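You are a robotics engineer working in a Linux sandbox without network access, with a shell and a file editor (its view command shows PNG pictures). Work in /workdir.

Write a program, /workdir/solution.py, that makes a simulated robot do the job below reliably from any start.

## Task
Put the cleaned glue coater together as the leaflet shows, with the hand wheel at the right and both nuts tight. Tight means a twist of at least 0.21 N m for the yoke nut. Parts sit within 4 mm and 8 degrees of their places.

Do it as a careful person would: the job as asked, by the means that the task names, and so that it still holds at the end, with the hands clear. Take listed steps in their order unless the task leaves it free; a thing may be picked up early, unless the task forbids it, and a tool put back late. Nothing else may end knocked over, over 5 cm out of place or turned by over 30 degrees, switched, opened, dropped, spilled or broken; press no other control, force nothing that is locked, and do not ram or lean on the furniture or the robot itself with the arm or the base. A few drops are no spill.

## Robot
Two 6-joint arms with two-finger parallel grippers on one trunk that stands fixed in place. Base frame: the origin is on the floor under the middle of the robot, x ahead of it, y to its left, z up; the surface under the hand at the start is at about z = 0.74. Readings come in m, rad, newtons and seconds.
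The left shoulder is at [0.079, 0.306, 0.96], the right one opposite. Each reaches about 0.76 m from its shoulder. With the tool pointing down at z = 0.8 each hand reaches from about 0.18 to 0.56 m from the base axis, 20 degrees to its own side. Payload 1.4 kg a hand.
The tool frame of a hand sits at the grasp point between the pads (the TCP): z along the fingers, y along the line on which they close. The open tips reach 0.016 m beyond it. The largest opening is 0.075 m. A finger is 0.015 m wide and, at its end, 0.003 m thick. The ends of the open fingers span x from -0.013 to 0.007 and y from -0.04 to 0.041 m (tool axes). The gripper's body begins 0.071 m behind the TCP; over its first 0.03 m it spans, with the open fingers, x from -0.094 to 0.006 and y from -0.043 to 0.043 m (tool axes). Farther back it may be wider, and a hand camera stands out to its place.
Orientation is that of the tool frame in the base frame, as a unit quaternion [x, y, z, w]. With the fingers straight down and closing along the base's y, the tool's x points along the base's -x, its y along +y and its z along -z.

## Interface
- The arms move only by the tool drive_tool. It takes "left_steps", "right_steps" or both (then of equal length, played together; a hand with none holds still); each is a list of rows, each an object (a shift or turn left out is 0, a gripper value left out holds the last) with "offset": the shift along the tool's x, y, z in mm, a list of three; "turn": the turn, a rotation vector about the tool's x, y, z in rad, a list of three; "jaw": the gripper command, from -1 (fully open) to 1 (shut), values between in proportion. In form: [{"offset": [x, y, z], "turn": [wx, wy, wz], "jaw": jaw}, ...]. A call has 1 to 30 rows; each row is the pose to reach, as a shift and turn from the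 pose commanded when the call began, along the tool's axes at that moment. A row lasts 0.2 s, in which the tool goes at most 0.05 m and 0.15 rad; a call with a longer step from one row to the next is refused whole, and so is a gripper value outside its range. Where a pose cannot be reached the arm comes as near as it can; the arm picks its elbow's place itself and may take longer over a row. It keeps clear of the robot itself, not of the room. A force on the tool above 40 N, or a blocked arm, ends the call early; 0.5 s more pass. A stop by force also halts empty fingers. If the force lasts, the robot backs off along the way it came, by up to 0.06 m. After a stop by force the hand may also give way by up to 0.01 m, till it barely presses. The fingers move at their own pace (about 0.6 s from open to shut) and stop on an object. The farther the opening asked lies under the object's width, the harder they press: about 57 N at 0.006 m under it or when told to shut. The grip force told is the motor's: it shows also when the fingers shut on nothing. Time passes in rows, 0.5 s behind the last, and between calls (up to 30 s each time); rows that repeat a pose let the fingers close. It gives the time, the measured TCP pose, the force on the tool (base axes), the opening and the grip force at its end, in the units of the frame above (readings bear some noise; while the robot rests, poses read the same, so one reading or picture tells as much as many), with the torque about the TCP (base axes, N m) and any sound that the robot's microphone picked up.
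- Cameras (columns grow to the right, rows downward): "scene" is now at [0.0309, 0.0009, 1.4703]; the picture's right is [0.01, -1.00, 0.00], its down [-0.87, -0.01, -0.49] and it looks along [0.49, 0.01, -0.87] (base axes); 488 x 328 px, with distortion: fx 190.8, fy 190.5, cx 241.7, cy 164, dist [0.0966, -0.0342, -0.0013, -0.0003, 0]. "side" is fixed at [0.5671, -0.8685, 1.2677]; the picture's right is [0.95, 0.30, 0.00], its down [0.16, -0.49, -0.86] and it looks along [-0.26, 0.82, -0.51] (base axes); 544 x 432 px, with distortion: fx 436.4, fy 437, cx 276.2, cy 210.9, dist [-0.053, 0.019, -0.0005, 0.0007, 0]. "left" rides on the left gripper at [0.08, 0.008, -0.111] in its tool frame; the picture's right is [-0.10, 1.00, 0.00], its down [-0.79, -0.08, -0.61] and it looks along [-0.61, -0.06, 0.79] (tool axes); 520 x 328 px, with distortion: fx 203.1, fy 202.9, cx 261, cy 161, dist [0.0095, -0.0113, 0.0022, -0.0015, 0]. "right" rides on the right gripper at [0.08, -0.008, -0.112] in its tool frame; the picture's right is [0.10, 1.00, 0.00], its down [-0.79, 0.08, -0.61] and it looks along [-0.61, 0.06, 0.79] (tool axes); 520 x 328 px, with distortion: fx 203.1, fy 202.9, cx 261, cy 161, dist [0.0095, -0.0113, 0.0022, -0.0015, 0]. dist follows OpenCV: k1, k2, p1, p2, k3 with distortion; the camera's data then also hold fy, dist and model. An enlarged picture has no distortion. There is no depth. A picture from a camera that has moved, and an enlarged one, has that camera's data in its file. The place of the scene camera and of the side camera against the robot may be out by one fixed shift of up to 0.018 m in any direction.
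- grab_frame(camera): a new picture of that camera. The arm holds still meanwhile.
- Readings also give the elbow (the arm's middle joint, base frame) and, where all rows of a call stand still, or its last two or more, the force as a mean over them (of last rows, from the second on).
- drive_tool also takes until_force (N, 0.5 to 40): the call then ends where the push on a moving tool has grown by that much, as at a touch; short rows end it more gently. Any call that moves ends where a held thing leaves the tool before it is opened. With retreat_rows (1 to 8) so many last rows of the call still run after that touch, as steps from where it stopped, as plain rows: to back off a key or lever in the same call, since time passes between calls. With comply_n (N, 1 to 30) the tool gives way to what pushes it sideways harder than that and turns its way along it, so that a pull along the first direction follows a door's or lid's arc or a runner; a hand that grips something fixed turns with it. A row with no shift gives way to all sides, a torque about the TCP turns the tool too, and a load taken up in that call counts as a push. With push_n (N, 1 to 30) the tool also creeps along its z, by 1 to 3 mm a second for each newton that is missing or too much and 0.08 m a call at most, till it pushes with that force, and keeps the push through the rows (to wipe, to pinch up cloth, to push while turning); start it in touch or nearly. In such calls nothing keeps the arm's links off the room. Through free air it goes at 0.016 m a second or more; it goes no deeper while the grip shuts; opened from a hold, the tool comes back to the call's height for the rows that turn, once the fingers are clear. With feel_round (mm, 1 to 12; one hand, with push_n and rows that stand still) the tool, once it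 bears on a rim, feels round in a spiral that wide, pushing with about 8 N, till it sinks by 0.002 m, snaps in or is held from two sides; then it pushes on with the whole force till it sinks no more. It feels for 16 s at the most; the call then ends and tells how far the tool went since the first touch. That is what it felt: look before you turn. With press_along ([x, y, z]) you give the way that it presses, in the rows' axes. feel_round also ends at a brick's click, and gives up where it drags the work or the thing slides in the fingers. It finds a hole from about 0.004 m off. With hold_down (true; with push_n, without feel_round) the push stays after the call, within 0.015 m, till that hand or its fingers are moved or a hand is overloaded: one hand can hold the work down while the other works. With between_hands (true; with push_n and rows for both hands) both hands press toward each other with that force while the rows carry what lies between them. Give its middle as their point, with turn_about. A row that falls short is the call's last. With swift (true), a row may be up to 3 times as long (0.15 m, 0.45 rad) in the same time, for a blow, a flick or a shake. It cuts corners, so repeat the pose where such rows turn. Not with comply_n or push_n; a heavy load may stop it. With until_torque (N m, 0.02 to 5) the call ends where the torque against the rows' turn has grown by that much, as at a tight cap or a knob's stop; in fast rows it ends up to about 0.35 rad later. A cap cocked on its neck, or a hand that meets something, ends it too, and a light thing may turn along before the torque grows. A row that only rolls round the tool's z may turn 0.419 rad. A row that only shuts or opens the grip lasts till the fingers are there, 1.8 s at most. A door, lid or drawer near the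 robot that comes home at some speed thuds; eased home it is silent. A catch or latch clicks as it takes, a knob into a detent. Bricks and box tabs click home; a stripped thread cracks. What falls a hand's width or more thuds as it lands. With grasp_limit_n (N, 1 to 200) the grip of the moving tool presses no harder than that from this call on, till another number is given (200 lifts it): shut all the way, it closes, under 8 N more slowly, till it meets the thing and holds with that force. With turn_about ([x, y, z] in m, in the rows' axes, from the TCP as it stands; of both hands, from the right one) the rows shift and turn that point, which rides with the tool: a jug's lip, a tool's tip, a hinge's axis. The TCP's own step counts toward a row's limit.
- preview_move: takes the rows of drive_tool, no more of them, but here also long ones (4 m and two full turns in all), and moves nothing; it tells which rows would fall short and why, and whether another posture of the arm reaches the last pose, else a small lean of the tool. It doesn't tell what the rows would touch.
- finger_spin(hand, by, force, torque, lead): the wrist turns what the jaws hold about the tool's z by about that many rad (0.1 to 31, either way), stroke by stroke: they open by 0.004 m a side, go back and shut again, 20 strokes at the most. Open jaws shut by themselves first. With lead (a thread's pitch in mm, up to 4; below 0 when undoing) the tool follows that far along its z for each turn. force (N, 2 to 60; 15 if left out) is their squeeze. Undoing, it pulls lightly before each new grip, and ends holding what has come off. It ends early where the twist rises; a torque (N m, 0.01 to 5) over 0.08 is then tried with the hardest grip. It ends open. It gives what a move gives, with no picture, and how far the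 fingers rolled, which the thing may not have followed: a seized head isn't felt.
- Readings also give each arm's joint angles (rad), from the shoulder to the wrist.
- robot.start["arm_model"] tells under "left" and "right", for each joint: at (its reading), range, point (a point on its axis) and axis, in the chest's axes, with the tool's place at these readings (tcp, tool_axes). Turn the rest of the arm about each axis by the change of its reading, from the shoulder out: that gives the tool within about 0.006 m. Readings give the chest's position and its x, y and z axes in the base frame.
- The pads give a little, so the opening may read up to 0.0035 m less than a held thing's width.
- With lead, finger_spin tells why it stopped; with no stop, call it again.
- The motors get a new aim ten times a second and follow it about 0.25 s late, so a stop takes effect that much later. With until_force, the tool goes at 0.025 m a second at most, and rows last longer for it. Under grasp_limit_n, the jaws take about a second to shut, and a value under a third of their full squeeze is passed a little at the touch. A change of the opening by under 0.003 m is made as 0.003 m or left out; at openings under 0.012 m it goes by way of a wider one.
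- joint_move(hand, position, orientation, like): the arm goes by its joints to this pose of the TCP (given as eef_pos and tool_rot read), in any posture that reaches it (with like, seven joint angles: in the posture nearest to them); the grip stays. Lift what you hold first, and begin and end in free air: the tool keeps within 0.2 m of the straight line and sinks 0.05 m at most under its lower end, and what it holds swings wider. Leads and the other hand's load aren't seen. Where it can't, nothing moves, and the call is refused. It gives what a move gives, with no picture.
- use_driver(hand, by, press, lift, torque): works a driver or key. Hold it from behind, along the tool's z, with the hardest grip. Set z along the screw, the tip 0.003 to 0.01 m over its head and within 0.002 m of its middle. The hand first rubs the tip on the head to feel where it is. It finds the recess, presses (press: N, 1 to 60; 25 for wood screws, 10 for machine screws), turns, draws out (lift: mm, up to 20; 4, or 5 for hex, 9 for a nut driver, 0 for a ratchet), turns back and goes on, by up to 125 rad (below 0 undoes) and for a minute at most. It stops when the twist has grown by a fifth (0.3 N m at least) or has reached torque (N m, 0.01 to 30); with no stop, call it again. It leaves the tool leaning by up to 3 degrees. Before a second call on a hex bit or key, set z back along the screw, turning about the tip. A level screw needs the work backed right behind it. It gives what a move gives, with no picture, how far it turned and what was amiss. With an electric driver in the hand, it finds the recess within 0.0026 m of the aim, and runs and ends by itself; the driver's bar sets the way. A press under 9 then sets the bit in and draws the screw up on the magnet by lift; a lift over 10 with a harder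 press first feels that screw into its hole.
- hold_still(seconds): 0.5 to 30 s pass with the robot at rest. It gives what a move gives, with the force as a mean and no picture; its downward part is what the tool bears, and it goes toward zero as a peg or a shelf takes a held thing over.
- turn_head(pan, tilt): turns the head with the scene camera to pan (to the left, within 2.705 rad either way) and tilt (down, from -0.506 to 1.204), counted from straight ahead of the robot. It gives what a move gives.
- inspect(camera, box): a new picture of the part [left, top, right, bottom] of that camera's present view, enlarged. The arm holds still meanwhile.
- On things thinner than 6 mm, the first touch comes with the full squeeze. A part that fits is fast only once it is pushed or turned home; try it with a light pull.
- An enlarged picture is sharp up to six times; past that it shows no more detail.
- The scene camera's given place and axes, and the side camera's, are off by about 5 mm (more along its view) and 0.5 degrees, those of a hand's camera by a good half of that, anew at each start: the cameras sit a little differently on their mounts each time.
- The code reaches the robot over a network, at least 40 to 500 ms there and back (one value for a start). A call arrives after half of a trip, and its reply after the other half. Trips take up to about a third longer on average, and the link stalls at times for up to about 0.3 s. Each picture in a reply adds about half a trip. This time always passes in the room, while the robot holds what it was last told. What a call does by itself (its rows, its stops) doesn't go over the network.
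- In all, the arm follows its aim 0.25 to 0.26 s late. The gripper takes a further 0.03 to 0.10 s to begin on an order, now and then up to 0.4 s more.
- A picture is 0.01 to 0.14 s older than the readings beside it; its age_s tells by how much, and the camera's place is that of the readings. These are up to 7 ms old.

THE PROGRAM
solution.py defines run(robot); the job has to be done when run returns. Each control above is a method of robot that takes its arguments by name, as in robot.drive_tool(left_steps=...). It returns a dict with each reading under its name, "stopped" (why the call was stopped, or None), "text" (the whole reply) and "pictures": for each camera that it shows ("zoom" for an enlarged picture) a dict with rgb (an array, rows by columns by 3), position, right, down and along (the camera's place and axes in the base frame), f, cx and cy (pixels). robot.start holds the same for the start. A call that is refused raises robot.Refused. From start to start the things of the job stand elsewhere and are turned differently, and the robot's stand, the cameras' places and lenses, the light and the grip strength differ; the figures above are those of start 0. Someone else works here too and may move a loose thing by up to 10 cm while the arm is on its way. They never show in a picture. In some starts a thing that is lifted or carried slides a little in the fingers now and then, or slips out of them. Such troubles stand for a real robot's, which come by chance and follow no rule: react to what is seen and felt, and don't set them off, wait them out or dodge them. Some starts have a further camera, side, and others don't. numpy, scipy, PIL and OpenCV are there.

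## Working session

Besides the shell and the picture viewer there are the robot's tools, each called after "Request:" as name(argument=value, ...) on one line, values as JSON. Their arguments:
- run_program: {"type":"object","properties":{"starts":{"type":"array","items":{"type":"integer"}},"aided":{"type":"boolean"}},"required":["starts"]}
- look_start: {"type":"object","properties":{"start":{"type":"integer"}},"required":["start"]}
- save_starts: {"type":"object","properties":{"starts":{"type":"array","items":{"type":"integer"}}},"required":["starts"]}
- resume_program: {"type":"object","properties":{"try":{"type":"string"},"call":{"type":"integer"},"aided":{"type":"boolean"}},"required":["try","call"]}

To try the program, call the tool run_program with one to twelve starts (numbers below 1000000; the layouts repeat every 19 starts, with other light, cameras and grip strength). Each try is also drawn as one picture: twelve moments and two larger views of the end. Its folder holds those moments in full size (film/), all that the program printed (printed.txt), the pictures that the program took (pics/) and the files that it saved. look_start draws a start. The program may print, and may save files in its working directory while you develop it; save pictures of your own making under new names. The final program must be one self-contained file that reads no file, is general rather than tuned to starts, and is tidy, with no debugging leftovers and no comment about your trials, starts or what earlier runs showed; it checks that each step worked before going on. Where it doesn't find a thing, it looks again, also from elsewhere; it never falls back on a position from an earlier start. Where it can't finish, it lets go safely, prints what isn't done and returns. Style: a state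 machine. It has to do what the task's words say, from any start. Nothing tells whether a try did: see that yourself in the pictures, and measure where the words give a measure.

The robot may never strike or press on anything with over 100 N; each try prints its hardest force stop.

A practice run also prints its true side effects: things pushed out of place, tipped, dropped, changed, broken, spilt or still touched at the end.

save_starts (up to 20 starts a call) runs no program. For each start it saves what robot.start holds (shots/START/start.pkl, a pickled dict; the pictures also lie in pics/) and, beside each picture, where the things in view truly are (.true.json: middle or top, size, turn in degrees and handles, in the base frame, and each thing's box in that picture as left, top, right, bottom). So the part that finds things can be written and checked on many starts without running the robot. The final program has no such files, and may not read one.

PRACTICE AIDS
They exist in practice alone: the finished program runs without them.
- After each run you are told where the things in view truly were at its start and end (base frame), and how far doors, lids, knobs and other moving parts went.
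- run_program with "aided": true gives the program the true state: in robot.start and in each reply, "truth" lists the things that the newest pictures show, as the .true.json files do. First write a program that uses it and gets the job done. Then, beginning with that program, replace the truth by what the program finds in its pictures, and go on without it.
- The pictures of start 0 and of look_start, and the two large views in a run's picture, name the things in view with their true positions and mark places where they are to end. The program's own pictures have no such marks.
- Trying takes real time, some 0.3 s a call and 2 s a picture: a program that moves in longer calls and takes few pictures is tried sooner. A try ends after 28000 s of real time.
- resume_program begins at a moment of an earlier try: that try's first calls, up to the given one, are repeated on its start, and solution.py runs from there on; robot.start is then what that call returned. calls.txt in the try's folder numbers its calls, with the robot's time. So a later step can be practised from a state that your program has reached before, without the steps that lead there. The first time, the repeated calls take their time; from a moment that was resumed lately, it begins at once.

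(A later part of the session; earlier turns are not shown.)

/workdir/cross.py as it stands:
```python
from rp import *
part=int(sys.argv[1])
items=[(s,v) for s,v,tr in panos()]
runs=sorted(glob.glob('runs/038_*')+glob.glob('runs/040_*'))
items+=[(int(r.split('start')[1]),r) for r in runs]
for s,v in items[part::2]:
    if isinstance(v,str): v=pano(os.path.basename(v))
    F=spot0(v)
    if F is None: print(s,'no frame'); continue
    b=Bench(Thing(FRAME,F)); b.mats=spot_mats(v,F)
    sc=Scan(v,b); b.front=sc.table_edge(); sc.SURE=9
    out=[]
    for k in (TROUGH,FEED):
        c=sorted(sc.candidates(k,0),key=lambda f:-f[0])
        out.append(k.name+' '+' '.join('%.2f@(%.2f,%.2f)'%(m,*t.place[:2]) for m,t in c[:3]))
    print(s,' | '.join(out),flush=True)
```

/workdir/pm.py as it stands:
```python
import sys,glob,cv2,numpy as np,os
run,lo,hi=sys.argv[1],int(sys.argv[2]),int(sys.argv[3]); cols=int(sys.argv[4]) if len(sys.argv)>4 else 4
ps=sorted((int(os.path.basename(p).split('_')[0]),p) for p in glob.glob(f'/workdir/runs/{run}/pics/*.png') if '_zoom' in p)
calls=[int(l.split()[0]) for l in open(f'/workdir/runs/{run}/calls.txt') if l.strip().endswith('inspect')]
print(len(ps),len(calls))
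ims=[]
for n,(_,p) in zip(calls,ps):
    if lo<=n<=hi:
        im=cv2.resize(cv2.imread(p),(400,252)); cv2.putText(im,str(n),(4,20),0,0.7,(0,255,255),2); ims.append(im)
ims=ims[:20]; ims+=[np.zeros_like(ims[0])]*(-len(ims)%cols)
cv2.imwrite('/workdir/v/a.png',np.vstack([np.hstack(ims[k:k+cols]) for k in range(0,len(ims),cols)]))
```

```bash
cd /workdir; sed -i 's/sc.candidates(k,0)/sc.candidates(k,1)/' cross.py
(OMP_NUM_THREADS=1 timeout 570 python3 cross.py 0 > v/cross0.txt &  OMP_NUM_THREADS=1 timeout 570 python3 cross.py 1 > v/cross1.txt; wait); cat v/cross0.txt v/cross1.txt | sort -n
```

```text
0 trough 1.03@(0.33,0.40) 0.50@(0.43,0.33) 0.23@(0.27,0.18) | feed table 0.73@(0.30,0.12) 0.69@(0.31,0.39) 0.66@(0.42,0.32)
1 trough 0.91@(0.31,0.56) 0.51@(0.31,0.31) 0.49@(0.43,0.43) | feed table 1.07@(0.32,0.33) 0.68@(0.30,0.54) 0.62@(0.42,0.41)
3 trough 0.96@(0.39,0.44) 0.49@(0.49,0.38) 0.39@(0.37,0.27) | feed table 1.31@(0.37,0.26) 0.65@(0.37,0.41) 0.41@(0.51,0.35)
4 trough 1.02@(0.32,0.54) 0.53@(0.43,0.43) 0.49@(0.26,0.29) | feed table 1.38@(0.31,0.33) 0.76@(0.30,0.51) 0.69@(0.42,0.42)
6 trough 1.07@(0.35,0.47) 0.50@(0.49,0.29) 0.31@(0.27,-0.35) | feed table 1.05@(0.37,0.16) 0.87@(0.34,0.45) 0.59@(0.46,0.29)
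9 trough 1.04@(0.33,0.41) 0.28@(0.46,0.33) 0.26@(0.38,0.43) | feed table 1.14@(0.33,0.25) 0.71@(0.34,0.41) 0.61@(0.42,0.32)
10 trough 1.01@(0.37,0.42) 0.55@(0.49,0.40) 0.30@(0.54,0.37) | feed table 1.06@(0.41,0.26) 0.76@(0.35,0.40) 0.59@(0.47,0.39)
11 trough 0.97@(0.32,0.54) 0.51@(0.43,0.39) 0.32@(0.25,0.37) | feed table 1.14@(0.30,0.28) 0.76@(0.31,0.52) 0.64@(0.42,0.38)
18 trough 0.98@(0.37,0.40) 0.27@(0.50,0.37) 0.19@(0.40,-0.22) | feed table 0.97@(0.36,0.38) 0.64@(0.46,0.36) 0.35@(0.44,-0.22)
21 trough 1.06@(0.32,0.44) 0.55@(0.34,0.27) 0.51@(0.43,0.32) | feed table 1.35@(0.32,0.26) 0.67@(0.33,0.44) 0.38@(0.37,-0.47)
22 trough 0.90@(0.38,0.44) 0.54@(0.47,0.38) 0.38@(0.36,0.31) | feed table 1.20@(0.35,0.26) 0.53@(0.38,0.44) 0.41@(0.50,0.36)
24 trough 0.93@(0.38,0.44) 0.61@(0.38,0.31) 0.53@(0.48,0.38) | feed table 1.14@(0.36,0.30) 0.52@(0.38,0.44) 0.18@(0.48,0.47)
25 trough 1.02@(0.35,0.47) 0.26@(0.56,0.15) 0.25@(0.53,0.30) | feed table 0.92@(0.37,0.16) 0.84@(0.35,0.45) 0.58@(0.46,0.29)
26 trough 1.01@(0.32,0.44) 0.47@(0.37,0.25) 0.27@(0.48,0.42) | feed table 0.87@(0.35,0.22) 0.73@(0.31,0.42) 0.65@(0.42,0.43)
27 trough 1.02@(0.43,0.37) 0.53@(0.53,0.31) 0.27@(0.40,-0.38) | feed table 1.05@(0.39,0.18) 0.74@(0.40,0.35) 0.49@(0.55,0.31)
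29 trough 1.03@(0.36,0.41) 0.48@(0.49,0.39) 0.41@(0.42,0.27) | feed table 1.17@(0.39,0.25) 0.84@(0.35,0.42) 0.64@(0.46,0.38)
31 trough 0.86@(0.37,0.44) 0.47@(0.37,-0.38) 0.47@(0.50,0.34) | feed table 0.49@(0.35,-0.37) 0.42@(0.36,0.43) 0.30@(0.30,-0.24)
32 trough 1.06@(0.41,0.41) 0.44@(0.55,0.33) 0.14@(0.61,0.27) | feed table 0.72@(0.39,0.39) 0.57@(0.39,-0.36) 0.53@(0.51,0.34)
33 trough 0.86@(0.39,0.53) 0.49@(0.43,0.18) 0.39@(0.50,0.38) | feed table 0.79@(0.37,0.51) 0.63@(0.46,0.37) 0.48@(0.35,-0.31)
34 trough 0.99@(0.38,0.51) 0.58@(0.38,0.29) 0.47@(0.49,0.38) | feed table 0.83@(0.38,0.53) 0.48@(0.48,0.37) 0.42@(0.51,0.35)
35 trough 0.99@(0.44,0.38) 0.55@(0.54,0.32) 0.31@(0.59,0.30) | feed table 1.22@(0.42,0.23) 0.69@(0.52,0.32) 0.63@(0.42,0.36)
36 trough 0.96@(0.44,0.38) 0.33@(0.57,0.30) 0.20@(0.57,-0.39) | feed table 1.07@(0.39,0.15) 0.71@(0.42,0.36) 0.68@(0.52,0.30)
38 trough 1.06@(0.33,0.40) 0.29@(0.46,0.34) 0.16@(0.50,0.26) | feed table 0.68@(0.42,0.32) 0.62@(0.31,0.39) 0.13@(0.50,0.32)
40 trough 1.09@(0.31,0.44) 0.32@(0.47,0.30) 0.16@(0.49,0.25) | feed table 1.37@(0.32,0.26) 0.78@(0.33,0.44) 0.68@(0.41,0.32)
42 trough 0.94@(0.32,0.53) 0.23@(0.47,0.38) 0.20@(0.47,0.26) | feed table 1.34@(0.31,0.31) 0.76@(0.30,0.50) 0.40@(0.46,0.38)
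43 trough 0.96@(0.38,0.43) 0.59@(0.38,0.31) 0.45@(0.50,0.38) | feed table 1.15@(0.36,0.29) 0.63@(0.47,0.36) 0.59@(0.38,0.44)
45 trough 1.01@(0.32,0.43) 0.47@(0.36,0.24) 0.28@(0.47,0.40) | feed table 0.86@(0.34,0.21) 0.72@(0.30,0.41) 0.67@(0.41,0.42)
46 trough 0.99@(0.44,0.36) 0.54@(0.53,0.30) 0.30@(0.59,0.33) | feed table 1.05@(0.40,0.17) 0.71@(0.52,0.29) 0.55@(0.42,0.34)
49 trough 0.95@(0.33,0.54) 0.48@(0.44,0.40) 0.15@(0.51,0.32) | feed table 1.17@(0.31,0.29) 0.74@(0.31,0.52) 0.65@(0.43,0.39)
51 trough 1.05@(0.41,0.40) 0.48@(0.56,0.31) 0.25@(0.40,-0.38) | feed table 1.09@(0.43,0.19) 0.66@(0.39,0.37) 0.50@(0.57,0.31)
54 trough 0.97@(0.43,0.39) 0.51@(0.53,0.33) 0.30@(0.56,0.29) | feed table 1.01@(0.41,0.23) 0.44@(0.40,0.38) 0.43@(0.55,0.34)
55 trough 0.93@(0.44,0.38) 0.23@(0.57,0.26) 0.16@(0.59,-0.26) | feed table 0.78@(0.42,0.35) 0.69@(0.52,0.29) 0.47@(0.52,-0.27)
58 trough 0.97@(0.30,0.56) 0.47@(0.42,0.42) 0.45@(0.30,0.31) | feed table 0.88@(0.29,0.53) 0.72@(0.30,0.56) 0.66@(0.40,0.41)
60 trough 0.87@(0.39,0.44) 0.49@(0.49,0.38) 0.11@(0.56,0.30) | feed table 1.31@(0.37,0.26) 0.48@(0.40,0.44) 0.45@(0.49,0.38)
63 trough 1.12@(0.36,0.48) 0.49@(0.50,0.30) 0.25@(0.31,-0.30) | feed table 1.01@(0.38,0.17) 0.98@(0.36,0.46) 0.35@(0.50,0.30)
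66 trough 1.06@(0.31,0.42) 0.32@(0.45,0.33) 0.24@(0.45,0.18) | feed table 1.12@(0.32,0.26) 0.66@(0.41,0.32) 0.62@(0.32,0.42)
67 trough 1.03@(0.38,0.43) 0.41@(0.45,0.29) 0.37@(0.52,0.40) | feed table 1.14@(0.41,0.26) 0.80@(0.36,0.41) 0.52@(0.52,0.37)
69 trough 0.97@(0.36,0.44) 0.47@(0.49,0.34) 0.23@(0.40,0.19) | feed table 0.86@(0.36,0.13) 0.48@(0.36,0.43) 0.48@(0.47,0.35)
71 trough 0.93@(0.39,0.52) 0.48@(0.39,0.17) 0.27@(0.51,0.38) | feed table 0.74@(0.37,0.50) 0.62@(0.46,0.36) 0.48@(0.34,-0.31)
76 trough 1.06@(0.33,0.40) 0.20@(0.48,0.18) 0.17@(0.49,0.33) | feed table 0.80@(0.29,0.11) 0.67@(0.42,0.32) 0.62@(0.31,0.39)
80 trough 0.98@(0.32,0.54) 0.61@(0.31,0.34) 0.48@(0.43,0.42) | feed table 1.39@(0.31,0.32) 0.72@(0.30,0.51) 0.64@(0.42,0.41)
81 trough 0.98@(0.38,0.44) 0.61@(0.38,0.32) 0.48@(0.50,0.38) | feed table 1.16@(0.36,0.30) 0.67@(0.47,0.37) 0.53@(0.36,0.42)
83 trough 1.05@(0.32,0.43) 0.49@(0.43,0.42) 0.48@(0.37,0.23) | feed table 0.98@(0.34,0.21) 0.78@(0.30,0.41) 0.67@(0.42,0.41)
84 trough 0.94@(0.44,0.38) 0.38@(0.53,0.32) 0.29@(0.59,0.30) | feed table 1.05@(0.40,0.19) 0.52@(0.42,0.37) 0.31@(0.57,-0.46)
87 trough 0.97@(0.31,0.55) 0.50@(0.41,0.41) 0.29@(0.45,0.37) | feed table 1.15@(0.29,0.30) 0.75@(0.29,0.53) 0.63@(0.40,0.39)
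88 trough 1.01@(0.38,0.44) 0.35@(0.52,0.34) 0.28@(0.52,0.29) | feed table 0.91@(0.38,0.12) 0.68@(0.48,0.33) 0.47@(0.38,0.44)
91 trough 1.06@(0.37,0.51) 0.60@(0.37,0.28) 0.52@(0.48,0.37) | feed table 1.29@(0.35,0.26) 0.69@(0.36,0.51) 0.65@(0.47,0.36)
94 trough 1.05@(0.38,0.41) 0.30@(0.53,0.35) 0.16@(0.55,0.32) | feed table 1.06@(0.38,0.21) 1.02@(0.36,0.39) 0.66@(0.47,0.37)
95 trough 1.08@(0.34,0.42) 0.29@(0.48,0.34) 0.26@(0.28,0.14) | feed table 0.79@(0.31,0.13) 0.67@(0.33,0.40) 0.64@(0.43,0.33)
97 trough 1.01@(0.31,0.43) 0.23@(0.47,0.17) 0.23@(0.48,0.32) | feed table 1.27@(0.32,0.25) 0.65@(0.32,0.43) 0.65@(0.41,0.31)
98 trough 0.95@(0.39,0.44) 0.45@(0.49,0.38) 0.12@(0.56,0.30) | feed table 1.32@(0.37,0.26) 0.69@(0.37,0.41) 0.65@(0.48,0.37)
101 trough 1.06@(0.35,0.47) 0.42@(0.49,0.29) 0.23@(0.63,-0.42) | feed table 0.90@(0.34,0.45) 0.68@(0.46,0.28) 0.39@(0.59,-0.41)
103 trough 1.02@(0.43,0.38) 0.52@(0.52,0.32) 0.27@(0.40,-0.37) | feed table 1.08@(0.39,0.18) 0.68@(0.41,0.35) 0.67@(0.51,0.31)
104 trough 1.07@(0.32,0.40) 0.36@(0.45,0.31) 0.21@(0.49,0.41) | feed table 0.59@(0.31,0.39) 0.48@(0.46,0.31) 0.38@(0.45,0.28)
105 trough 0.83@(0.36,0.43) 0.52@(0.47,0.41) 0.41@(0.42,0.29) | feed table 1.16@(0.39,0.27) 0.75@(0.34,0.41) 0.47@(0.47,0.40)
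107 trough 0.94@(0.37,0.43) 0.43@(0.50,0.33) 0.28@(0.54,0.31) | feed table 0.86@(0.37,0.12) 0.66@(0.47,0.33) 0.61@(0.35,0.41)
108 trough 1.04@(0.41,0.41) 0.45@(0.55,0.33) 0.17@(0.60,0.27) | feed table 0.75@(0.39,0.39) 0.57@(0.38,-0.36) 0.47@(0.56,0.33)
109 trough 0.84@(0.40,0.51) 0.48@(0.49,0.37) 0.31@(0.36,-0.31) | feed table 0.80@(0.38,0.50) 0.50@(0.35,-0.32) 0.38@(0.51,0.33)
111 trough 0.90@(0.43,0.38) 0.51@(0.53,0.32) 0.26@(0.40,-0.47) | feed table 1.08@(0.42,0.22) 0.61@(0.52,0.31) 0.50@(0.41,0.37)
112 trough 0.95@(0.44,0.38) 0.50@(0.53,0.31) 0.10@(0.58,0.26) | feed table 1.11@(0.39,0.15) 0.72@(0.41,0.36) 0.64@(0.52,0.29)
115 trough 1.01@(0.32,0.54) 0.45@(0.45,0.41) 0.28@(0.48,0.38) | feed table 1.09@(0.32,0.31) 0.91@(0.31,0.51) 0.73@(0.32,0.55)
118 trough 1.00@(0.31,0.55) 0.45@(0.42,0.43) 0.14@(0.49,0.35) | feed table 1.35@(0.30,0.33) 0.78@(0.30,0.54) 0.64@(0.41,0.42)
119 trough 1.00@(0.38,0.44) 0.51@(0.48,0.38) 0.27@(0.51,0.35) | feed table 1.18@(0.37,0.30) 0.67@(0.47,0.37) 0.63@(0.39,0.44)
121 trough 0.97@(0.33,0.43) 0.51@(0.44,0.42) 0.45@(0.26,-0.15) | feed table 0.80@(0.35,0.21) 0.69@(0.32,0.41) 0.65@(0.43,0.41)
125 trough 0.94@(0.33,0.55) 0.28@(0.49,0.37) 0.22@(0.47,0.25) | feed table 1.14@(0.31,0.29) 0.72@(0.32,0.53) 0.65@(0.43,0.39)
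129 trough 1.03@(0.35,0.52) 0.54@(0.47,0.39) 0.29@(0.49,0.34) | feed table 1.28@(0.34,0.28) 0.73@(0.33,0.49) 0.65@(0.45,0.38)
132 trough 0.94@(0.39,0.39) 0.22@(0.45,-0.21) 0.19@(0.55,0.36) | feed table 1.01@(0.38,0.19) 0.96@(0.37,0.37) 0.30@(0.46,-0.24)
```

```bash
cd /workdir; cat src/f_arm.py
```

```text
# ---------------------------------------------------------------- moving an arm

NO_PUSH = np.zeros(3)


class Trouble(Exception):
    """A step did not go as it should."""


class Lost(Trouble):
    """A thing is not where it was."""

    def __init__(self, message, thing=None):
        super().__init__(message)
        self.thing = thing


class Slipped(Trouble):
    """The fingers have shut further on what they held."""


class NoWay(Trouble):
    """The arm cannot get where it should go; nothing has moved."""


def box_round(camera, points, margin):
    """The part of a camera's picture that shows these points with a margin (m)."""
    pixels, depth = camera.project(points)
    spare = (margin * camera.f / depth)[:, None] * (1 + ((pixels - camera.centre) / camera.f) ** 2)
    low, high = (np.clip(p, 0, camera.size) for p in ((pixels - spare).min(0), (pixels + spare).max(0)))
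    half = camera.size * max(((high - low) / camera.size).max(), 1 / 6) / 2
    middle = np.clip((low + high) / 2, half, camera.size - half)
    return [int(round(v)) for v in np.r_[middle - half, middle + half]]


def bent(q):
    """Joint angles, drawn in where the elbow is too straight for the robot to follow them."""
    return q + np.maximum(LEAST_BEND - q[..., 2:3], 0) * (0, -0.49, 1, -0.51, 0, 0)


class Arm:
    """An arm with soft, rubbing joints, its gripper and its camera.

    Poses are true ones.  The aims sent to the robot lie beyond them by what
    friction and loads take away, and the links trail the motors by their play.
    """

    STIFFNESS = np.array([80.0, 80.0, 80.0, 10.0, 10.0, 10.0])
    PLAY = np.array([2.4, 0.8, 0.3, 0.1, 1.3, 0.7]) * 1e-3
    LAG = np.array([[-7, -18, -16, -13, -13, -11], [6.5, 20, 10, 13, 12, 10]]) * 1e-3
    PARKED = np.array([-1.05, -0.25, 1.85, 1.05, np.pi / 2, 0.0])

    def __init__(self, robot, hand):
        self.robot, self.hand = robot, hand
        self.linkage = Linkage(hand)
        self.lag = self.LAG.copy()
        self.opening = WIDEST
        self.held = self.grip = self.aim = self.other = None
        self.push, self.held_gap = NO_PUSH, 0.0
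        self.q = self.motors = np.zeros(6)
        self._read(robot.start)
        self.camera = View(robot.start["pictures"][hand])
        self.mount = self.read_mount = inv(self.linkage.read_tool(self.motors)) @ self.camera.T

    def _trail(self, motors):
        self.motors, self.q = motors, np.clip(self.q, motors - self.PLAY, motors + self.PLAY)

    def _read(self, reply):
        self._trail(np.delete(np.array(reply[self.hand + "_joint angles"], float), 2))
        self.gap = float(reply[self.hand + "_finger_gap"])
        self.text = reply["text"]
        self.stopped = reply["stopped"] or ("out of reach" if "hand out of reach" in self.text else None)

    @property
    def tool(self):
        return self.linkage.tool(self.q)

    @property
    def load(self):
        """Pose of the held part."""
        return self.tool @ self.grip

    @property
    def parked(self):
        return np.abs(self.q - self.PARKED).max() < 0.2

    def _ask(self, control, **arguments):
        try:
            self._read(control(**arguments))
        except self.robot.Refused as refusal:
            raise Trouble(f"a move was refused: {refusal}")
        if self.stopped:
            self.other.aim = None

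    def _take_over(self):
        """Makes the commanded pose a known one, as it is not at the start or after a stop of either arm."""
        aim = self.q + self.lag.mean(0) + self._yielding(self.q, NO_PUSH)
        T = self.linkage.read_tool(aim)
        self._ask(self.robot.joint_move, hand=self.hand, position=T[:3, 3].tolist(),
                  orientation=Rotation.from_matrix(T[:3, :3]).as_quat().tolist())
        self.aim, self.push = aim, NO_PUSH

    def _rows(self, aims):
        """Splits a series of joint aims into calls whose rows keep the limits."""
        aims = np.vstack([self.aim, aims])
        while True:
            tools = self.linkage.read_tool(aims)
            steps = inv(tools[:-1]) @ tools[1:]
            long = np.flatnonzero((np.linalg.norm(steps[:, :3, 3], axis=1) > 0.048)
                                  | (np.trace(steps, axis1=1, axis2=2) < 2 + 2 * np.cos(0.145)))
            if not len(long):
                return [aims[k:k + 30] for k in range(1, len(aims), 30)]
            aims = np.insert(aims, long + 1, (aims[long] + aims[long + 1]) / 2, axis=0)

    def _drive(self, aims, **options):
        jaw = float(np.clip(1 - 2 * self.opening / WIDEST, -1, 1))
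        for part in self._rows(np.clip(aims, LIMITS[:, 0] + 0.004, LIMITS[:, 1] - 0.004)):
            back = inv(self.linkage.read_tool(self.aim))
            steps = back @ self.linkage.read_tool(part)
            rows = [{"offset": (T[:3, 3] / MM).tolist(), "turn": rotvec(T).tolist(), "jaw": jaw} for T in steps]
            self._ask(self.robot.drive_tool, **{self.hand + "_steps": rows}, **options)
            self.aim = None if self.stopped else part[-1]
            if self.held and self.gap < self.held_gap - 4 * MM:
                self.held_gap = self.gap
                raise Slipped(f"the {self.held.kind.name} has slipped")
            if self.stopped:
                raise Trouble(f"the {self.hand} arm was stopped: {self.stopped}")

    def _yielding(self, q, push):
        """How far the joints give under the held part's weight and a push (N) through it."""
        T = self.linkage.read_tool(q)
        if self.held:
            push, T = push + 9.81 * self.held.kind.mass * EZ, T @ self.grip
        return self.linkage.jacobian(q, T[:3, 3])[:3].T @ push / self.STIFFNESS if push.any() else 0.0

    def _lead(self, path, pushes):
        """Drives along a path; gives the way that each joint went last, and from where."""
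        if self.aim is None:
            self._take_over()
        around = np.vstack([self.q, path, path[-1]])
        moving = np.ptp(around, axis=0) > 2e-3
        way, since, aims = np.zeros(6), self.q, []
        for k, (q, push) in enumerate(zip(path, pushes)):
            ahead = around[k + 2] - around[k]
            new = np.where(moving & (np.abs(ahead) > 3e-4), np.sign(ahead), way)
            since, way = np.where(new * way < 0, around[k], since), new
            aims.append(q + self.lag.mean(0) + way * (self.lag[1] - self.lag[0]) / 2 + self._yielding(q, push))
        self.push = pushes[-1]
        self._drive(aims + aims[-1:])
        self.q = np.clip(since, self.motors - self.PLAY, self.motors + self.PLAY)
        return way, since

    def follow(self, path, pushes=None):
        """Takes the joints through a row of angles each; without pushes it learns their lag."""
        path = bent(np.asarray(path))
        if pushes is not None:
            self._lead(path, pushes)
            return
        known = self.lag
        for rows in (path, path[-1:], path[-1:]):
            way, since = self._lead(rows, np.zeros((len(rows), 3)))
            short = np.clip(path[-1] - self.q, -0.012, 0.012) * (way * (path[-1] - since) > 3e-3)
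            self.lag = np.clip(self.lag + short * np.where(np.array([[-1], [1]]) == way, 0.55, 0.2),
                               self.LAG - 0.022, self.LAG + 0.022)
            if norm(self.linkage.tool(path[-1])[:3, 3] - self.tool[:3, 3]) < 15 * MM:
                return
        self.lag = known
        raise Trouble(f"something is in the {self.hand} arm's way")

    def _line(self, poses, pace, least):
        """Joint angles along straight lines through the poses, and how far along each row is."""
        way, along = [], []
        for k, (A, B) in enumerate(zip([self.tool, *poses], poses)):
            step = step_between(A, B)
            count = int(max(norm(step[:3]) / pace, 0.15 * norm(step[3:]) / pace, least[k])) + 1
            way += [nudged(A, step * (n + 1) / count) for n in range(count)]
            along += [k + (n + 1) / count for n in range(count)]
        path = np.array([self.linkage.joints_near(T) for T in way])
        if self.linkage.slack(path).min() < min(-0.035, self.linkage.slack(self.q) - 0.01):
            raise NoWay(f"the {self.hand} arm cannot reach where it should go")
        return path, along

    def move(self, *poses, pace=8 * MM):
        """Moves the tool through free air, along straight lines through the poses."""
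        self.follow(self._line(poses, pace, [0] * len(poses))[0])

    def press(self, *stages, pace=3 * MM):
        """Moves the tool where it may touch; each stage is a pose and the push (N) to have there."""
        pushes = np.vstack([self.push] + [push for _, push in stages])
        path, along = self._line([T for T, _ in stages], pace, np.linalg.norm(np.diff(pushes, axis=0), axis=1))
        self.follow(path, np.transpose([np.interp(along, range(len(pushes)), p) for p in pushes.T]))

    def relax(self):
        """Stops pressing, and stays where it is."""
        self.press((self.tool, NO_PUSH))

    def settle(self, T, within=1.2 * MM):
        """Works off what a move has left between the tool and a pose."""
        for _ in range(3):
            miss = step_between(self.tool, T)
            if norm(miss[:3]) < within and norm(miss[3:]) < within / 0.08:
                break
            self.move(T)

    def set_jaws(self, opening, limit=200):
        """Moves the fingers, which press with the limit (N) at most."""
        self.opening = opening
        if self.aim is None:
            self._take_over()
        self._drive([self.aim] * 3, grasp_limit_n=limit)

    def twist(self, point, way):
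        """The torque about the upright through a point that the joints' give tells, after a move this way."""
        given = self.aim - self.q - self.lag.mean(0) - way * (self.lag[1] - self.lag[0]) / 2
        noise = np.array([0.4, 0.6, 0.6, 0.05, 0.05, 0.04])
        slopes = self.linkage.jacobian(self.q, self.linkage.read_tool(self.q)[:3] @ inv(self.tool) @ np.r_[point, 1])
        slopes = slopes / noise
        known = np.diag(np.array([5.0, 5.0, 5.0, 0.15, 0.15, 1.0]) ** -2)
        return np.linalg.solve(slopes @ slopes.T + known, slopes @ (given * self.STIFFNESS / noise))[5]

    def look(self, points, margin):
        """An enlarged picture of these points."""
        self.camera.T = self.tool @ self.mount
        picture = self.robot.inspect(camera=self.hand, box=box_round(self.camera, points, margin))
        picture = picture["pictures"]["zoom"]
        self._trail(self.linkage.read_joints(camera_pose(picture) @ inv(self.read_mount)))
        return View(picture, self.tool @ self.mount, gripper_screens(self.tool, self.gap))

    def _room(self, bench, path, cloud, tree, wanted):
        """The least room that gripper, arm and held part have at each row of a path."""
        tools = self.linkage.tool(np.asarray(path))
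        gap = self.gap if self.held else max(self.gap, self.opening)
        apart, above = bench.clearance(self.linkage, tools, gap, cloud)
        if wanted > Field.FAR:
            apart = np.where(apart < Field.FAR - MM, apart, tree.query(gripper_corners(tools, gap))[0].min(1))
        room = np.minimum(apart, above)
        if self.held:
            points = self.held.kind.cloud[::max(1, len(self.held.kind.cloud) // 250)]
            points = np.array([apply(T @ self.grip, points) for T in tools])
            apart = tree.query(points, distance_upper_bound=0.03)[0] - 2 * MM
            room = np.minimum(room, np.minimum(apart, points[..., 2] - bench.ground(points)).min(1))
        return room

    def _lifted(self, q, height, tuck):
        """A posture like q with the tool at least so high, and drawn toward the shoulder."""
        T = self.linkage.tool(q)
        inward = unit((self.linkage.shoulder - T[:3, 3]) * (1, 1, 0))
        q = bent(self.linkage.joints(shifted(T, max(height - T[2, 3], 0) * EZ + tuck * inward)))
        return np.clip(q, LIMITS[:, 0] + 0.05, LIMITS[:, 1] - 0.05)

    def _spaced(self, postures):
        """Rows of joint angles that lead through the postures, slower at both ends."""
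        path = [postures[0]]
        for a, b in zip(postures, postures[1:]):
            step = step_between(self.linkage.read_tool(a), self.linkage.read_tool(b))
            size = max(norm(step[:3]) / 0.028, np.abs(b - a).max() / 0.11)
            path += list(np.linspace(a, b, int(np.ceil(size)) + 1)[1:])
        if len(path) > 1:
            path[1:1] = [0.65 * path[0] + 0.35 * path[1]]
            path[-1:-1] = [path[-1] + share * (path[-2] - path[-1]) for share in (0.45, 0.15)]

    def route(self, bench, goal, wanted=22 * MM):
        """The lowest way to a posture that keeps the wanted room, or else the roomiest, in shorter rows."""
        cloud = bench.cloud([self.held])
        tree = cKDTree(cloud[::2], balanced_tree=False)
        ends = self._room(bench, [self.q, goal], cloud, tree, wanted) - 1.5 * MM
        places = [self.linkage.tool(q)[:3, 3] for q in (self.q, goal)]
        best, least = None, -np.inf
        tucks = ((0,), (0, 0.06), (0, 0.14), (0.06,), (0.14,))
        for tuck, height in itertools.product(tucks, (0, 0.84, 0.88, 0.92, 0.96, 1.0, 1.05)):
            ups = [[self._lifted(q, height, t) for t in tuck] for q in (self.q, goal)]
            path = self._spaced([self.q, *ups[0], *ups[1][::-1], goal])
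            tips = self.linkage.tool(path)[:, :3, 3]
            need = np.min([end + 0.25 * np.linalg.norm(tips - p, axis=1) for end, p in zip(ends, places)], 0)
            room = self._room(bench, path, cloud, tree, wanted)
            spare = (room - np.minimum(need, wanted)).min()
            if spare >= 0:
                return path
            if spare > least and (spare > -0.6 * wanted or room.min() > min(ends.min(), wanted - 18 * MM)):
                best, least = path, spare
        if best is None:
            raise NoWay(f"the {self.hand} arm finds no free way")
        return np.linspace(best[:-1], best[1:], 3, axis=1)[:, 1:].reshape(-1, 6)

    def travel(self, bench, T):
        if norm(T[:3, 3] - self.tool[:3, 3]) > 0.06 or angle_between(T, self.tool) > 20 * DEG:
            self.linkage.drift = np.eye(4)
        self.follow(self.route(bench, self.linkage.joints_near(T)))

    def rise(self):
        """Parks the arm by a way high above the table."""
        self.follow(self._spaced([self.q, self._lifted(self.q, 1.02, 0), self.PARKED]))

    def park(self, bench):
        self.linkage.drift = np.eye(4)
        if not self.parked:
            try:
                self.follow(self.route(bench, self.PARKED))
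            except NoWay:
                self.rise()

    def withdraw(self, by=STAND_OFF):
        """Takes the empty fingers back the way they came, or else upward."""
        for T in (backed(self.tool, by), shifted(backed(self.tool, by / 2), by / 2 * EZ), backed(self.tool, by / 2)):
            try:
                return self.move(T)
            except NoWay:
                continue
```

```bash
cd /workdir; cat src/i_fit.py; python3 - <<'E'
rows=[l.split() for l in open('/workdir/runs/040_start115/calls.txt')]
# head panoramas mark the recoveries
run=0
for i,r in enumerate(rows):
    run=run+1 if r[3]=='inspect' else 0
    if run==10: print(rows[i-9])
E
```

```text
# ---------------------------------------------------------------- fitting a part

class Fitting:
    """A held part on its way into a seat.  Heights count from the seat; axes are the frame's."""

    SHIFTS = [0.7 * MM * np.sqrt(k) * rot(2.4 * k * EZ)[0, :2] for k in range(14)]
    SPIRAL = 7 * np.pi * np.sqrt(np.arange(1, 79) / 78)
    WEIGHT = 1.8

    def __init__(self, arm, bench, leg):
        self.arm, self.bench, self.seat = arm, bench, leg.goal.seat
        self.drop = leg.goal.drop_for(leg.leave)
        self.at = self.seat.home(inv(bench.frame.T) @ leg.leave @ arm.grip)
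        if self.seat.kind is SLEEVE:
            pins = [apply(inv(bench.frame.T), t.place) for t in bench.things if t.kind is UPPER]
            self.at[:2, 3] = min(pins, key=lambda pin: norm(pin - self.at[:3, 3]))[:2]
        self.foot = np.r_[self.at[:2, 3], self.seat.kind.lowest(self.at)]
        self.deep = min(0.55 * self.seat.mouth, 4 * MM)

    def over(self, height, shift=(0, 0), lean=(0, 0), spin=0):
        """The tool pose that holds the part so high, shifted, leaning and turned."""
        leaning = about(self.foot, rot(np.r_[lean, spin])) @ self.at
        return self.bench.frame.T @ shifted(leaning, np.r_[shift, height]) @ inv(self.arm.grip)

    def push(self, x, y, z):
        return self.bench.frame.T[:3, :3] @ (x, y, z)

    @property
    def offset(self):
        """Where the part's foot is, from its place in the seat."""
        return apply(inv(self.bench.frame.T) @ self.arm.load @ inv(self.at), self.foot) - self.foot

    def look(self, spread):
        """Measures the part in the fingers, and the frame."""
        arm, bench = self.arm, self.bench
        views = [arm.look(extent(self.seat.kind.shape, arm.load), 10 * MM)]
        measure_grip(arm, bench, views[0], 1 * MM)
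        if not sight_frame(arm, bench, views, spread):
            raise Trouble("the frame does not show where it was")

    def approaches(self):
        """The shifts and leans in which the gripper has room at the mouth, the larger leans first."""
        arm, seat = self.arm, self.seat
        cloud, ways = self.bench.cloud([arm.held]), []
        for size, corner in itertools.product((1, 0.6, 0.25), np.array([(1, 1), (-1, -1), (1, -1), (-1, 1)])):
            aside, lean = seat.aside * corner, seat.lean * corner[::-1] * size
            tools = np.array([self.over(seat.mouth + h * MM, aside * s, lean) for h, s in ((6, 1), (0, 1), (-3, 0))])
            apart = self.bench.clearance(arm.linkage, tools, arm.gap, cloud)[0].min()
            slack = arm.linkage.slack(arm.linkage.joints(tools)).min()
            if apart > 1.5 * MM and slack > 0.02 and not any(np.allclose(aside, w[0]) for w in ways):
                ways.append((aside, lean))
        return ways or [(seat.aside * s, (0, 0)) for s in SIDES]

    @property
    def depth(self):
        """How far the part has gone into its guides."""
        return self.seat.mouth - self.offset[2]

    def stir(self, shift):
        """Rests the part lightly on its guides and slides it round in a widening spiral till it sinks."""
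        arm, low, rub = self.arm, self.seat.mouth - 1 * MM, self.seat.rub
        hover = self.over(low + 4.5 * MM, shift)
        arm.move(hover, pace=2 * MM)
        arm.settle(hover, 1 * MM)
        a = self.offset
        arm.press((self.over(low, shift), NO_PUSH), (self.over(low, shift), -self.WEIGHT * EZ), pace=1 * MM)
        note("  stir", np.array(shift) / MM, *[(v - self.seat.mouth * EZ) / MM for v in (a, self.offset)])
        for angles in np.split(self.SPIRAL, 6):
            if self.depth > self.deep:
                break
            stages = []
            for angle in angles:
                out, along = rot(EZ * angle)[:2, :2].T
                spot = shift + out * angle * 0.23 * MM
                stages.append((self.over(low, spot, spin=1.2 * DEG * np.sin(2.4 * angle)),
                               self.WEIGHT * self.push(*rub * along, -1)))
            arm.press(*stages)
            note("    at", spot / MM, (self.offset - self.seat.mouth * EZ) / MM, (spot - self.offset[:2]) @ along / MM)

    def catch(self, aside, lean):
        """Sets the part on its guides, slides it till an edge catches, and rights it."""
        arm, mouth = self.arm, self.seat.mouth
        x, y = -np.sign(aside) * self.seat.shove
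        hover = self.over(mouth + 6 * MM, aside, lean)
        arm.move(self.over(mouth + 9 * MM), hover, pace=4 * MM)
        arm.settle(hover)
        arm.press((self.over(mouth - 3 * MM, aside, lean), NO_PUSH), pace=2 * MM)
        arm.press((self.over(mouth - 3 * MM, -aside / 3, lean), self.push(x, y, -1)), pace=1 * MM)
        arm.press((self.over(mouth - 4 * MM, -aside / 3), self.push(x / 2, y / 2, -2)),
                  (self.over(max(mouth - 14 * MM, self.drop - 3 * MM)), NO_PUSH))
        note("  catch", aside / MM, np.array(lean) / DEG, (self.offset - mouth * EZ) / MM)

    def descend(self):
        """Takes the part past the studs to just above its guides."""
        arm, seat = self.arm, self.seat
        for shift in self.SHIFTS[:1] + self.SHIFTS[5:10]:
            arm.settle(self.over(seat.clear, shift))
            arm.press((self.over(seat.mouth + 9 * MM, shift), NO_PUSH), pace=4 * MM)
            note("  descend", (self.offset - seat.mouth * EZ) / MM)
            if self.offset[2] < seat.mouth + 15 * MM:
                return
            arm.press((self.over(seat.clear, self.offset[:2]), NO_PUSH))
            self.look(1.5 * MM)
        raise Trouble(f"the {seat.kind.name} does not get past the studs")

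    def entered(self, doubts=1):
        """Looks whether the part is in its guides; in doubt it is eased on and looked at again."""
        self.arm.relax()
        self.look(1.5 * MM)
        note("  depth", (self.offset - self.seat.mouth * EZ) / MM, mm(step_between(self.bench.frame.T @ self.at, self.arm.load))[3:])
        aside = norm(self.offset[:2])
        if self.depth > self.deep and aside < 4.5 * MM:
            return True
        if not doubts or self.depth < self.deep - 2 * MM or aside > 8 * MM:
            return False
        lower = self.over(max(self.offset[2] - 4 * MM, self.drop), self.offset[:2] / 2)
        self.arm.press((lower, -1.5 * EZ), pace=2 * MM)
        return self.entered(doubts - 1)

    def enter(self):
        """Brings the part from above into its guides."""
        arm, seat = self.arm, self.seat
        arm.travel(self.bench, self.over(seat.clear))
        self.look(2.5 * MM)
        self.descend()
        blocked = 0
        for attempt, shift in enumerate(self.SHIFTS):
            self.look(1 * MM)
            catches, stirs = divmod(attempt, seat.stirs + 1)
            if stirs < seat.stirs:
                self.stir(shift)
            else:
                ways = self.approaches()
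                self.catch(*ways[(seat.tries + catches) % len(ways)])
            if self.depth > self.deep - 1.5 * MM and self.entered():
                return
            blocked += self.depth < -5 * MM
            if blocked == 3:
                break
            arm.press((self.over(seat.mouth + 7 * MM, self.offset[:2]), NO_PUSH))
        raise Trouble(f"the {seat.kind.name} does not go in")

    def lower(self):
        """Takes the part down its guides to where it is let go."""
        arm, seat = self.arm, self.seat
        for force in (1, 2):
            if self.offset[2] > self.drop + 1.7 * force * MM:
                out = self.push(seat.outward * force, 0, 0)
                arm.press((self.over(min(self.offset[2], self.drop + 9 * MM)), out),
                          (self.over(self.drop - 1 * MM), out - 1.5 * force * EZ * (self.drop == 0)), pace=3 * MM)
                note("  down", self.drop / MM, self.offset / MM)
                arm.relax()


class Screwing:
    """A nut on its stud, and the strokes in which an arm turns it."""

    PITCH = 1.25 * MM
    TIGHT = 0.45

    def __init__(self, arm, bench, seat, tools):
        self.arm, self.bench, self.nut, self.tools = arm, bench, seat.thing, tools
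        self.home = bench.frame.T @ seat.at
        self.height = self.highest = self.nut.place[2] - self.home[2, 3]
        self.advance = self.PITCH * (len(tools) - 1) * STROKE_STEP / (2 * np.pi)
        self.running = [0.12]

    def path(self, above=0.0):
        return self.arm.linkage.joints(shifted(self.tools, (max(self.height, 0) + above) * EZ))

    def look(self):
        """Measures how high the nut stands, which cannot be much higher than before."""
        arm, bench, nut = self.arm, self.bench, self.nut
        nut.T = shifted(self.home, self.height * EZ)
        views = [arm.look(extent(NUT.shape, nut.T), 10 * MM)]
        if sight_frame(arm, bench, views, 2 * MM):
            known = prior((0.6 * MM, 0.6 * MM, 2 * MM), 1 * DEG)
            found = fit(views[:1], [(NUT.shape, ALONE)], nut.T, known, 5 * MM, screens_near(bench, nut))
            note("nut", found.share, (found.T[2, 3] - self.home[2, 3]) / MM)
            if found.share > 0.3:
                self.height = self.highest = min(found.T[2, 3] - self.home[2, 3], self.highest + 0.3 * MM)

    def turn(self, path, first, last):
        """Turns the gripped nut along a part of the stroke; gives the torque beyond that of free running."""
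        self.arm.follow(path[first + 1:last + 1], np.tile(-EZ, (last - first, 1)))
        return -self.arm.twist(self.nut.place, np.sign(path[last] - path[last - 1])) - np.median(self.running)

    def stroke(self):
        """Grips the nut and turns it, near its seat in small steps; tells whether it is tight."""
        arm, path = self.arm, self.path()
        arm.set_jaws(0.0)
        if not 25 * MM < arm.gap < 31 * MM:
            raise Trouble("the nut is not between the fingers")
        at, torque, free = 0, 0.0, int((self.height - 1.2 * MM) / self.advance * (len(path) - 1))
        while at < len(path) - 1 and torque < self.TIGHT:
            until = min(at + 1 if torque > 0.15 else max(free, at + 2), len(path) - 1)
            at, torque = until, self.turn(path, at, until)
            note("  turn", at, torque, self.height / MM, mm(step_between(arm.linkage.tool(path[at]), arm.tool)))
        if free >= at and torque < 0.2:
            self.running.append(torque + np.median(self.running))
        arm.set_jaws(STROKE_OPENING)
        self.height -= self.advance * at / (len(path) - 1)
        return at, torque >= self.TIGHT

    def tighten(self):
        """Runs the nut down till it holds against a fresh stroke from the start."""
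        arm, at = self.arm, len(self.tools) // 2
        arm.opening = STROKE_OPENING
        arm.travel(self.bench, backed(shifted(self.tools[at], self.height * EZ), 40 * MM))
        self.look()
        arm.move(shifted(self.tools[at], self.height * EZ))
        turned = 0.0
        for count in itertools.count(1):
            arm.follow(np.vstack([self.path(3 * MM)[at::-1], self.path()[[0, 0]]]))
            arm.settle(arm.linkage.tool(self.path()[0]), 2.5 * MM)
            at, tight = self.stroke()
            turned += self.advance
            if tight or count % 3 == 0 or self.height < 2.5 * MM:
                self.look()
            tight &= at <= 4 and self.height < 1.7 * MM
            if tight or turned > 20 * MM:
                break
        arm.move(backed(arm.tool, STAND_OFF))
        self.nut.T = shifted(self.home, max(self.height, 0) * EZ)
        if not tight:
            raise Trouble("a nut does not get tight")
['7', '13.3', 's', 'inspect']
['147', '361.5', 's', 'inspect']
['515', '1141.2', 's', 'inspect']
```

```bash
cd /workdir; sed -n '492,520p' runs/040_start115/calls.txt | tr '\n' ';'; python3 pm.py 040_start115 480 560 4
```

```text
492 1086.2 s inspect;493 1086.7 s inspect;494 1088.7 s drive_tool;495 1090.1 s drive_tool;496 1091.4 s drive_tool;497 1093.0 s drive_tool;498 1095.6 s drive_tool;499 1101.9 s drive_tool;500 1102.2 s inspect;501 1102.8 s inspect;502 1108.1 s drive_tool;503 1108.4 s inspect;504 1108.9 s inspect;505 1123.8 s drive_tool;506 1124.9 s drive_tool;507 1125.3 s inspect;508 1128.5 s drive_tool;509 1129.8 s drive_tool;510 1131.0 s drive_tool;511 1132.0 s joint_move;512 1133.3 s drive_tool;513 1135.4 s drive_tool;514 1140.8 s drive_tool;515 1141.2 s inspect;516 1141.7 s inspect;517 1142.3 s inspect;518 1142.8 s inspect;519 1143.3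 s inspect;520 1143.7 s inspect;310 310
```

View /workdir/v/a.png

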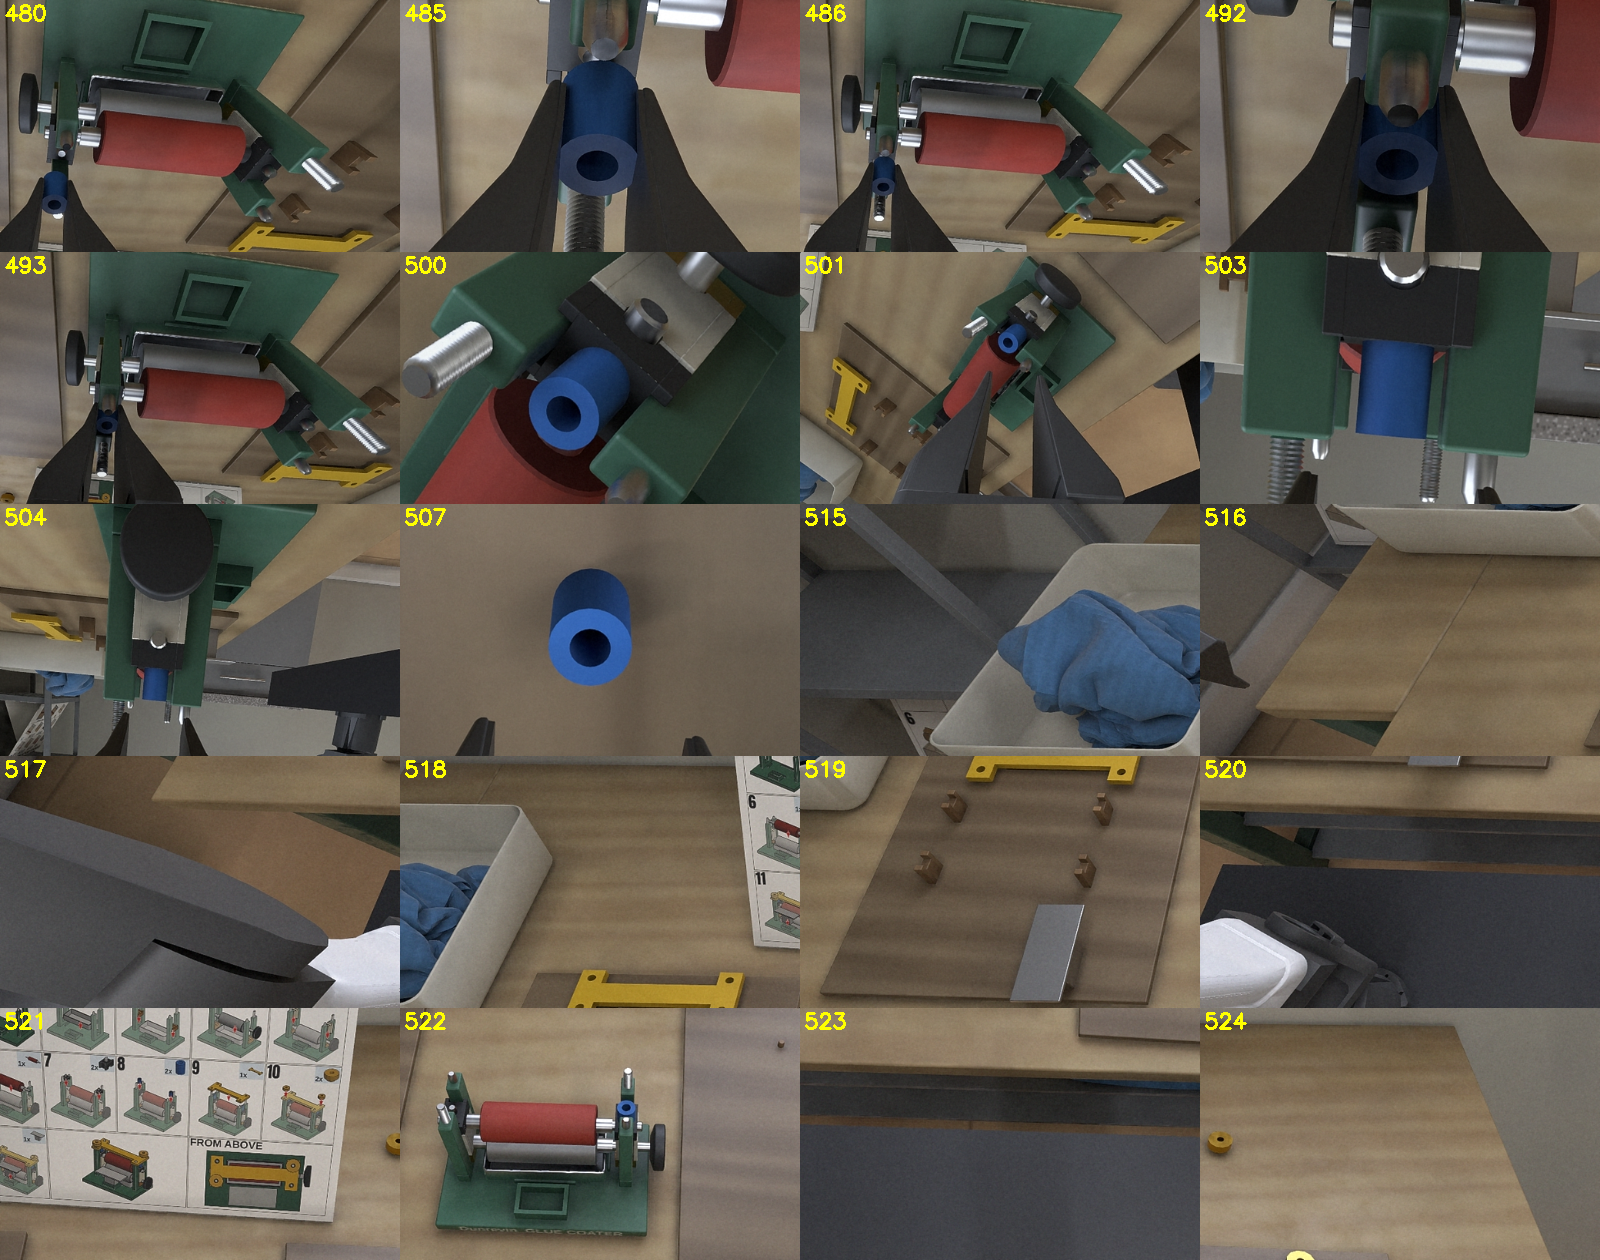

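```bash
cd /workdir; cat ed.py; sed -n 250,260p src/b_parts.py; cat detall.sh; cat att.sh notes.sh
```

```text
def sub(p,*pairs):
    p='/workdir/src/'+p.removesuffix('.py')+'.py'; s=open(p).read()
    for a,b in pairs:
        assert s.count(a)==1,(p,s.count(a),a)
        s=s.replace(a,b)
    open(p,'w').write(s)
def between(p,a,b,new):
    p='/workdir/src/'+p.removesuffix('.py')+'.py'; s=open(p).read(); i=s.index(a); j=s.index(b,i) if b else len(s)
    open(p,'w').write(s[:i]+new+s[j:])
                                spacing=2), turns(EZ, 2),
            [Hold(EY, 44, along_x(30, 15, z=22.8), (3, 7, 10), -0.2, 50, (-16, -8, 0, 8, 16)),
             Hold(EX, 39.6, [(0, 0, z) for z in (-12, -3, 6, 13)], (6, 11), area=150),
             Hold(EY, 23.6, [(8, 0, z) for z in (-12, -3, 6)], (6, 11), area=150),
             Hold(EZ, 3.4, [(38, -14, 22.8), (38, 14, 22.8), (38, 0, 22.8)], (6,), -0.8, 150)],
            [EZ, (0.835, 0, -0.55), (0, 0.976, -0.218)], 0.1, (0.15, -0.14, -0.17, 0.35, 0.08, 0.11))
LARGE_PARTS, SMALL_PARTS = (RUBBER, YOKE, STEEL, TROUGH, FEED), (SLEEVE, MIDDLE, UPPER, NUT, LOWER)
FORKS = Shape([box(73 * s, 83 * s, -14, 14, -28, 6) for s in SIDES], spacing=4)
STANDS = {STEEL: FORKS, RUBBER: FORKS, YOKE: Shape([box(-60, 60, -8, 8, -12, -4)], spacing=4)}


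(OMP_NUM_THREADS=1 python3 det.py -v 0 1 4 9 11 18 21 22 24 36 38 40 42 43 58 60 63 66 > /tmp/d1 2>&1 &  OMP_NUM_THREADS=1 python3 det.py -v 25 26 27 29 31 32 33 34 35 45 46 49 51 54 55 67 69 71 > /tmp/d2 2>&1; wait); cat /tmp/d1 /tmp/d2 | grep -v -E "candidate|spot frame| mat " | awk '/found/{m=0; for(i=1;i<=NF;i++) if($i ~ /^[01]\.[0-9]+$/){m=$i;break}; if(m<0.75) printf "%s %s; ",$3,m; next} {print}'
for d in runs/$1_start*; do printf "%-3s" ${d##*start}; awk '/ PLAN /{p=substr($3,1,4)} /STATE FIT/{n=0;s="";f=1} f&&/  stir/{s=s"s"} f&&/  catch/{s=s"c"} f&&/STATE (CHECK|RECOVER)/{printf " %s:%s%s",p,s,($0~/RECOVER/?"!":""); f=0} /NOT SEATED/{printf "(NS)"} END{print ""}' $d/notes.txt; done
#!/bin/bash
# notes.sh RUN FROM TO [pattern]
awk -v a=${2:-0} -v b=${3:-99999} '($1+0>=a && $1+0<=b) || $1+0==0' runs/$1/notes.txt | grep -v "calibrate\|stops so far\|STATE\|  pull\|settled\|  gap" | grep -E "${4:-.}" | sed 's/  */ /g; s/\[ /[/g' | cut -c1-170
```

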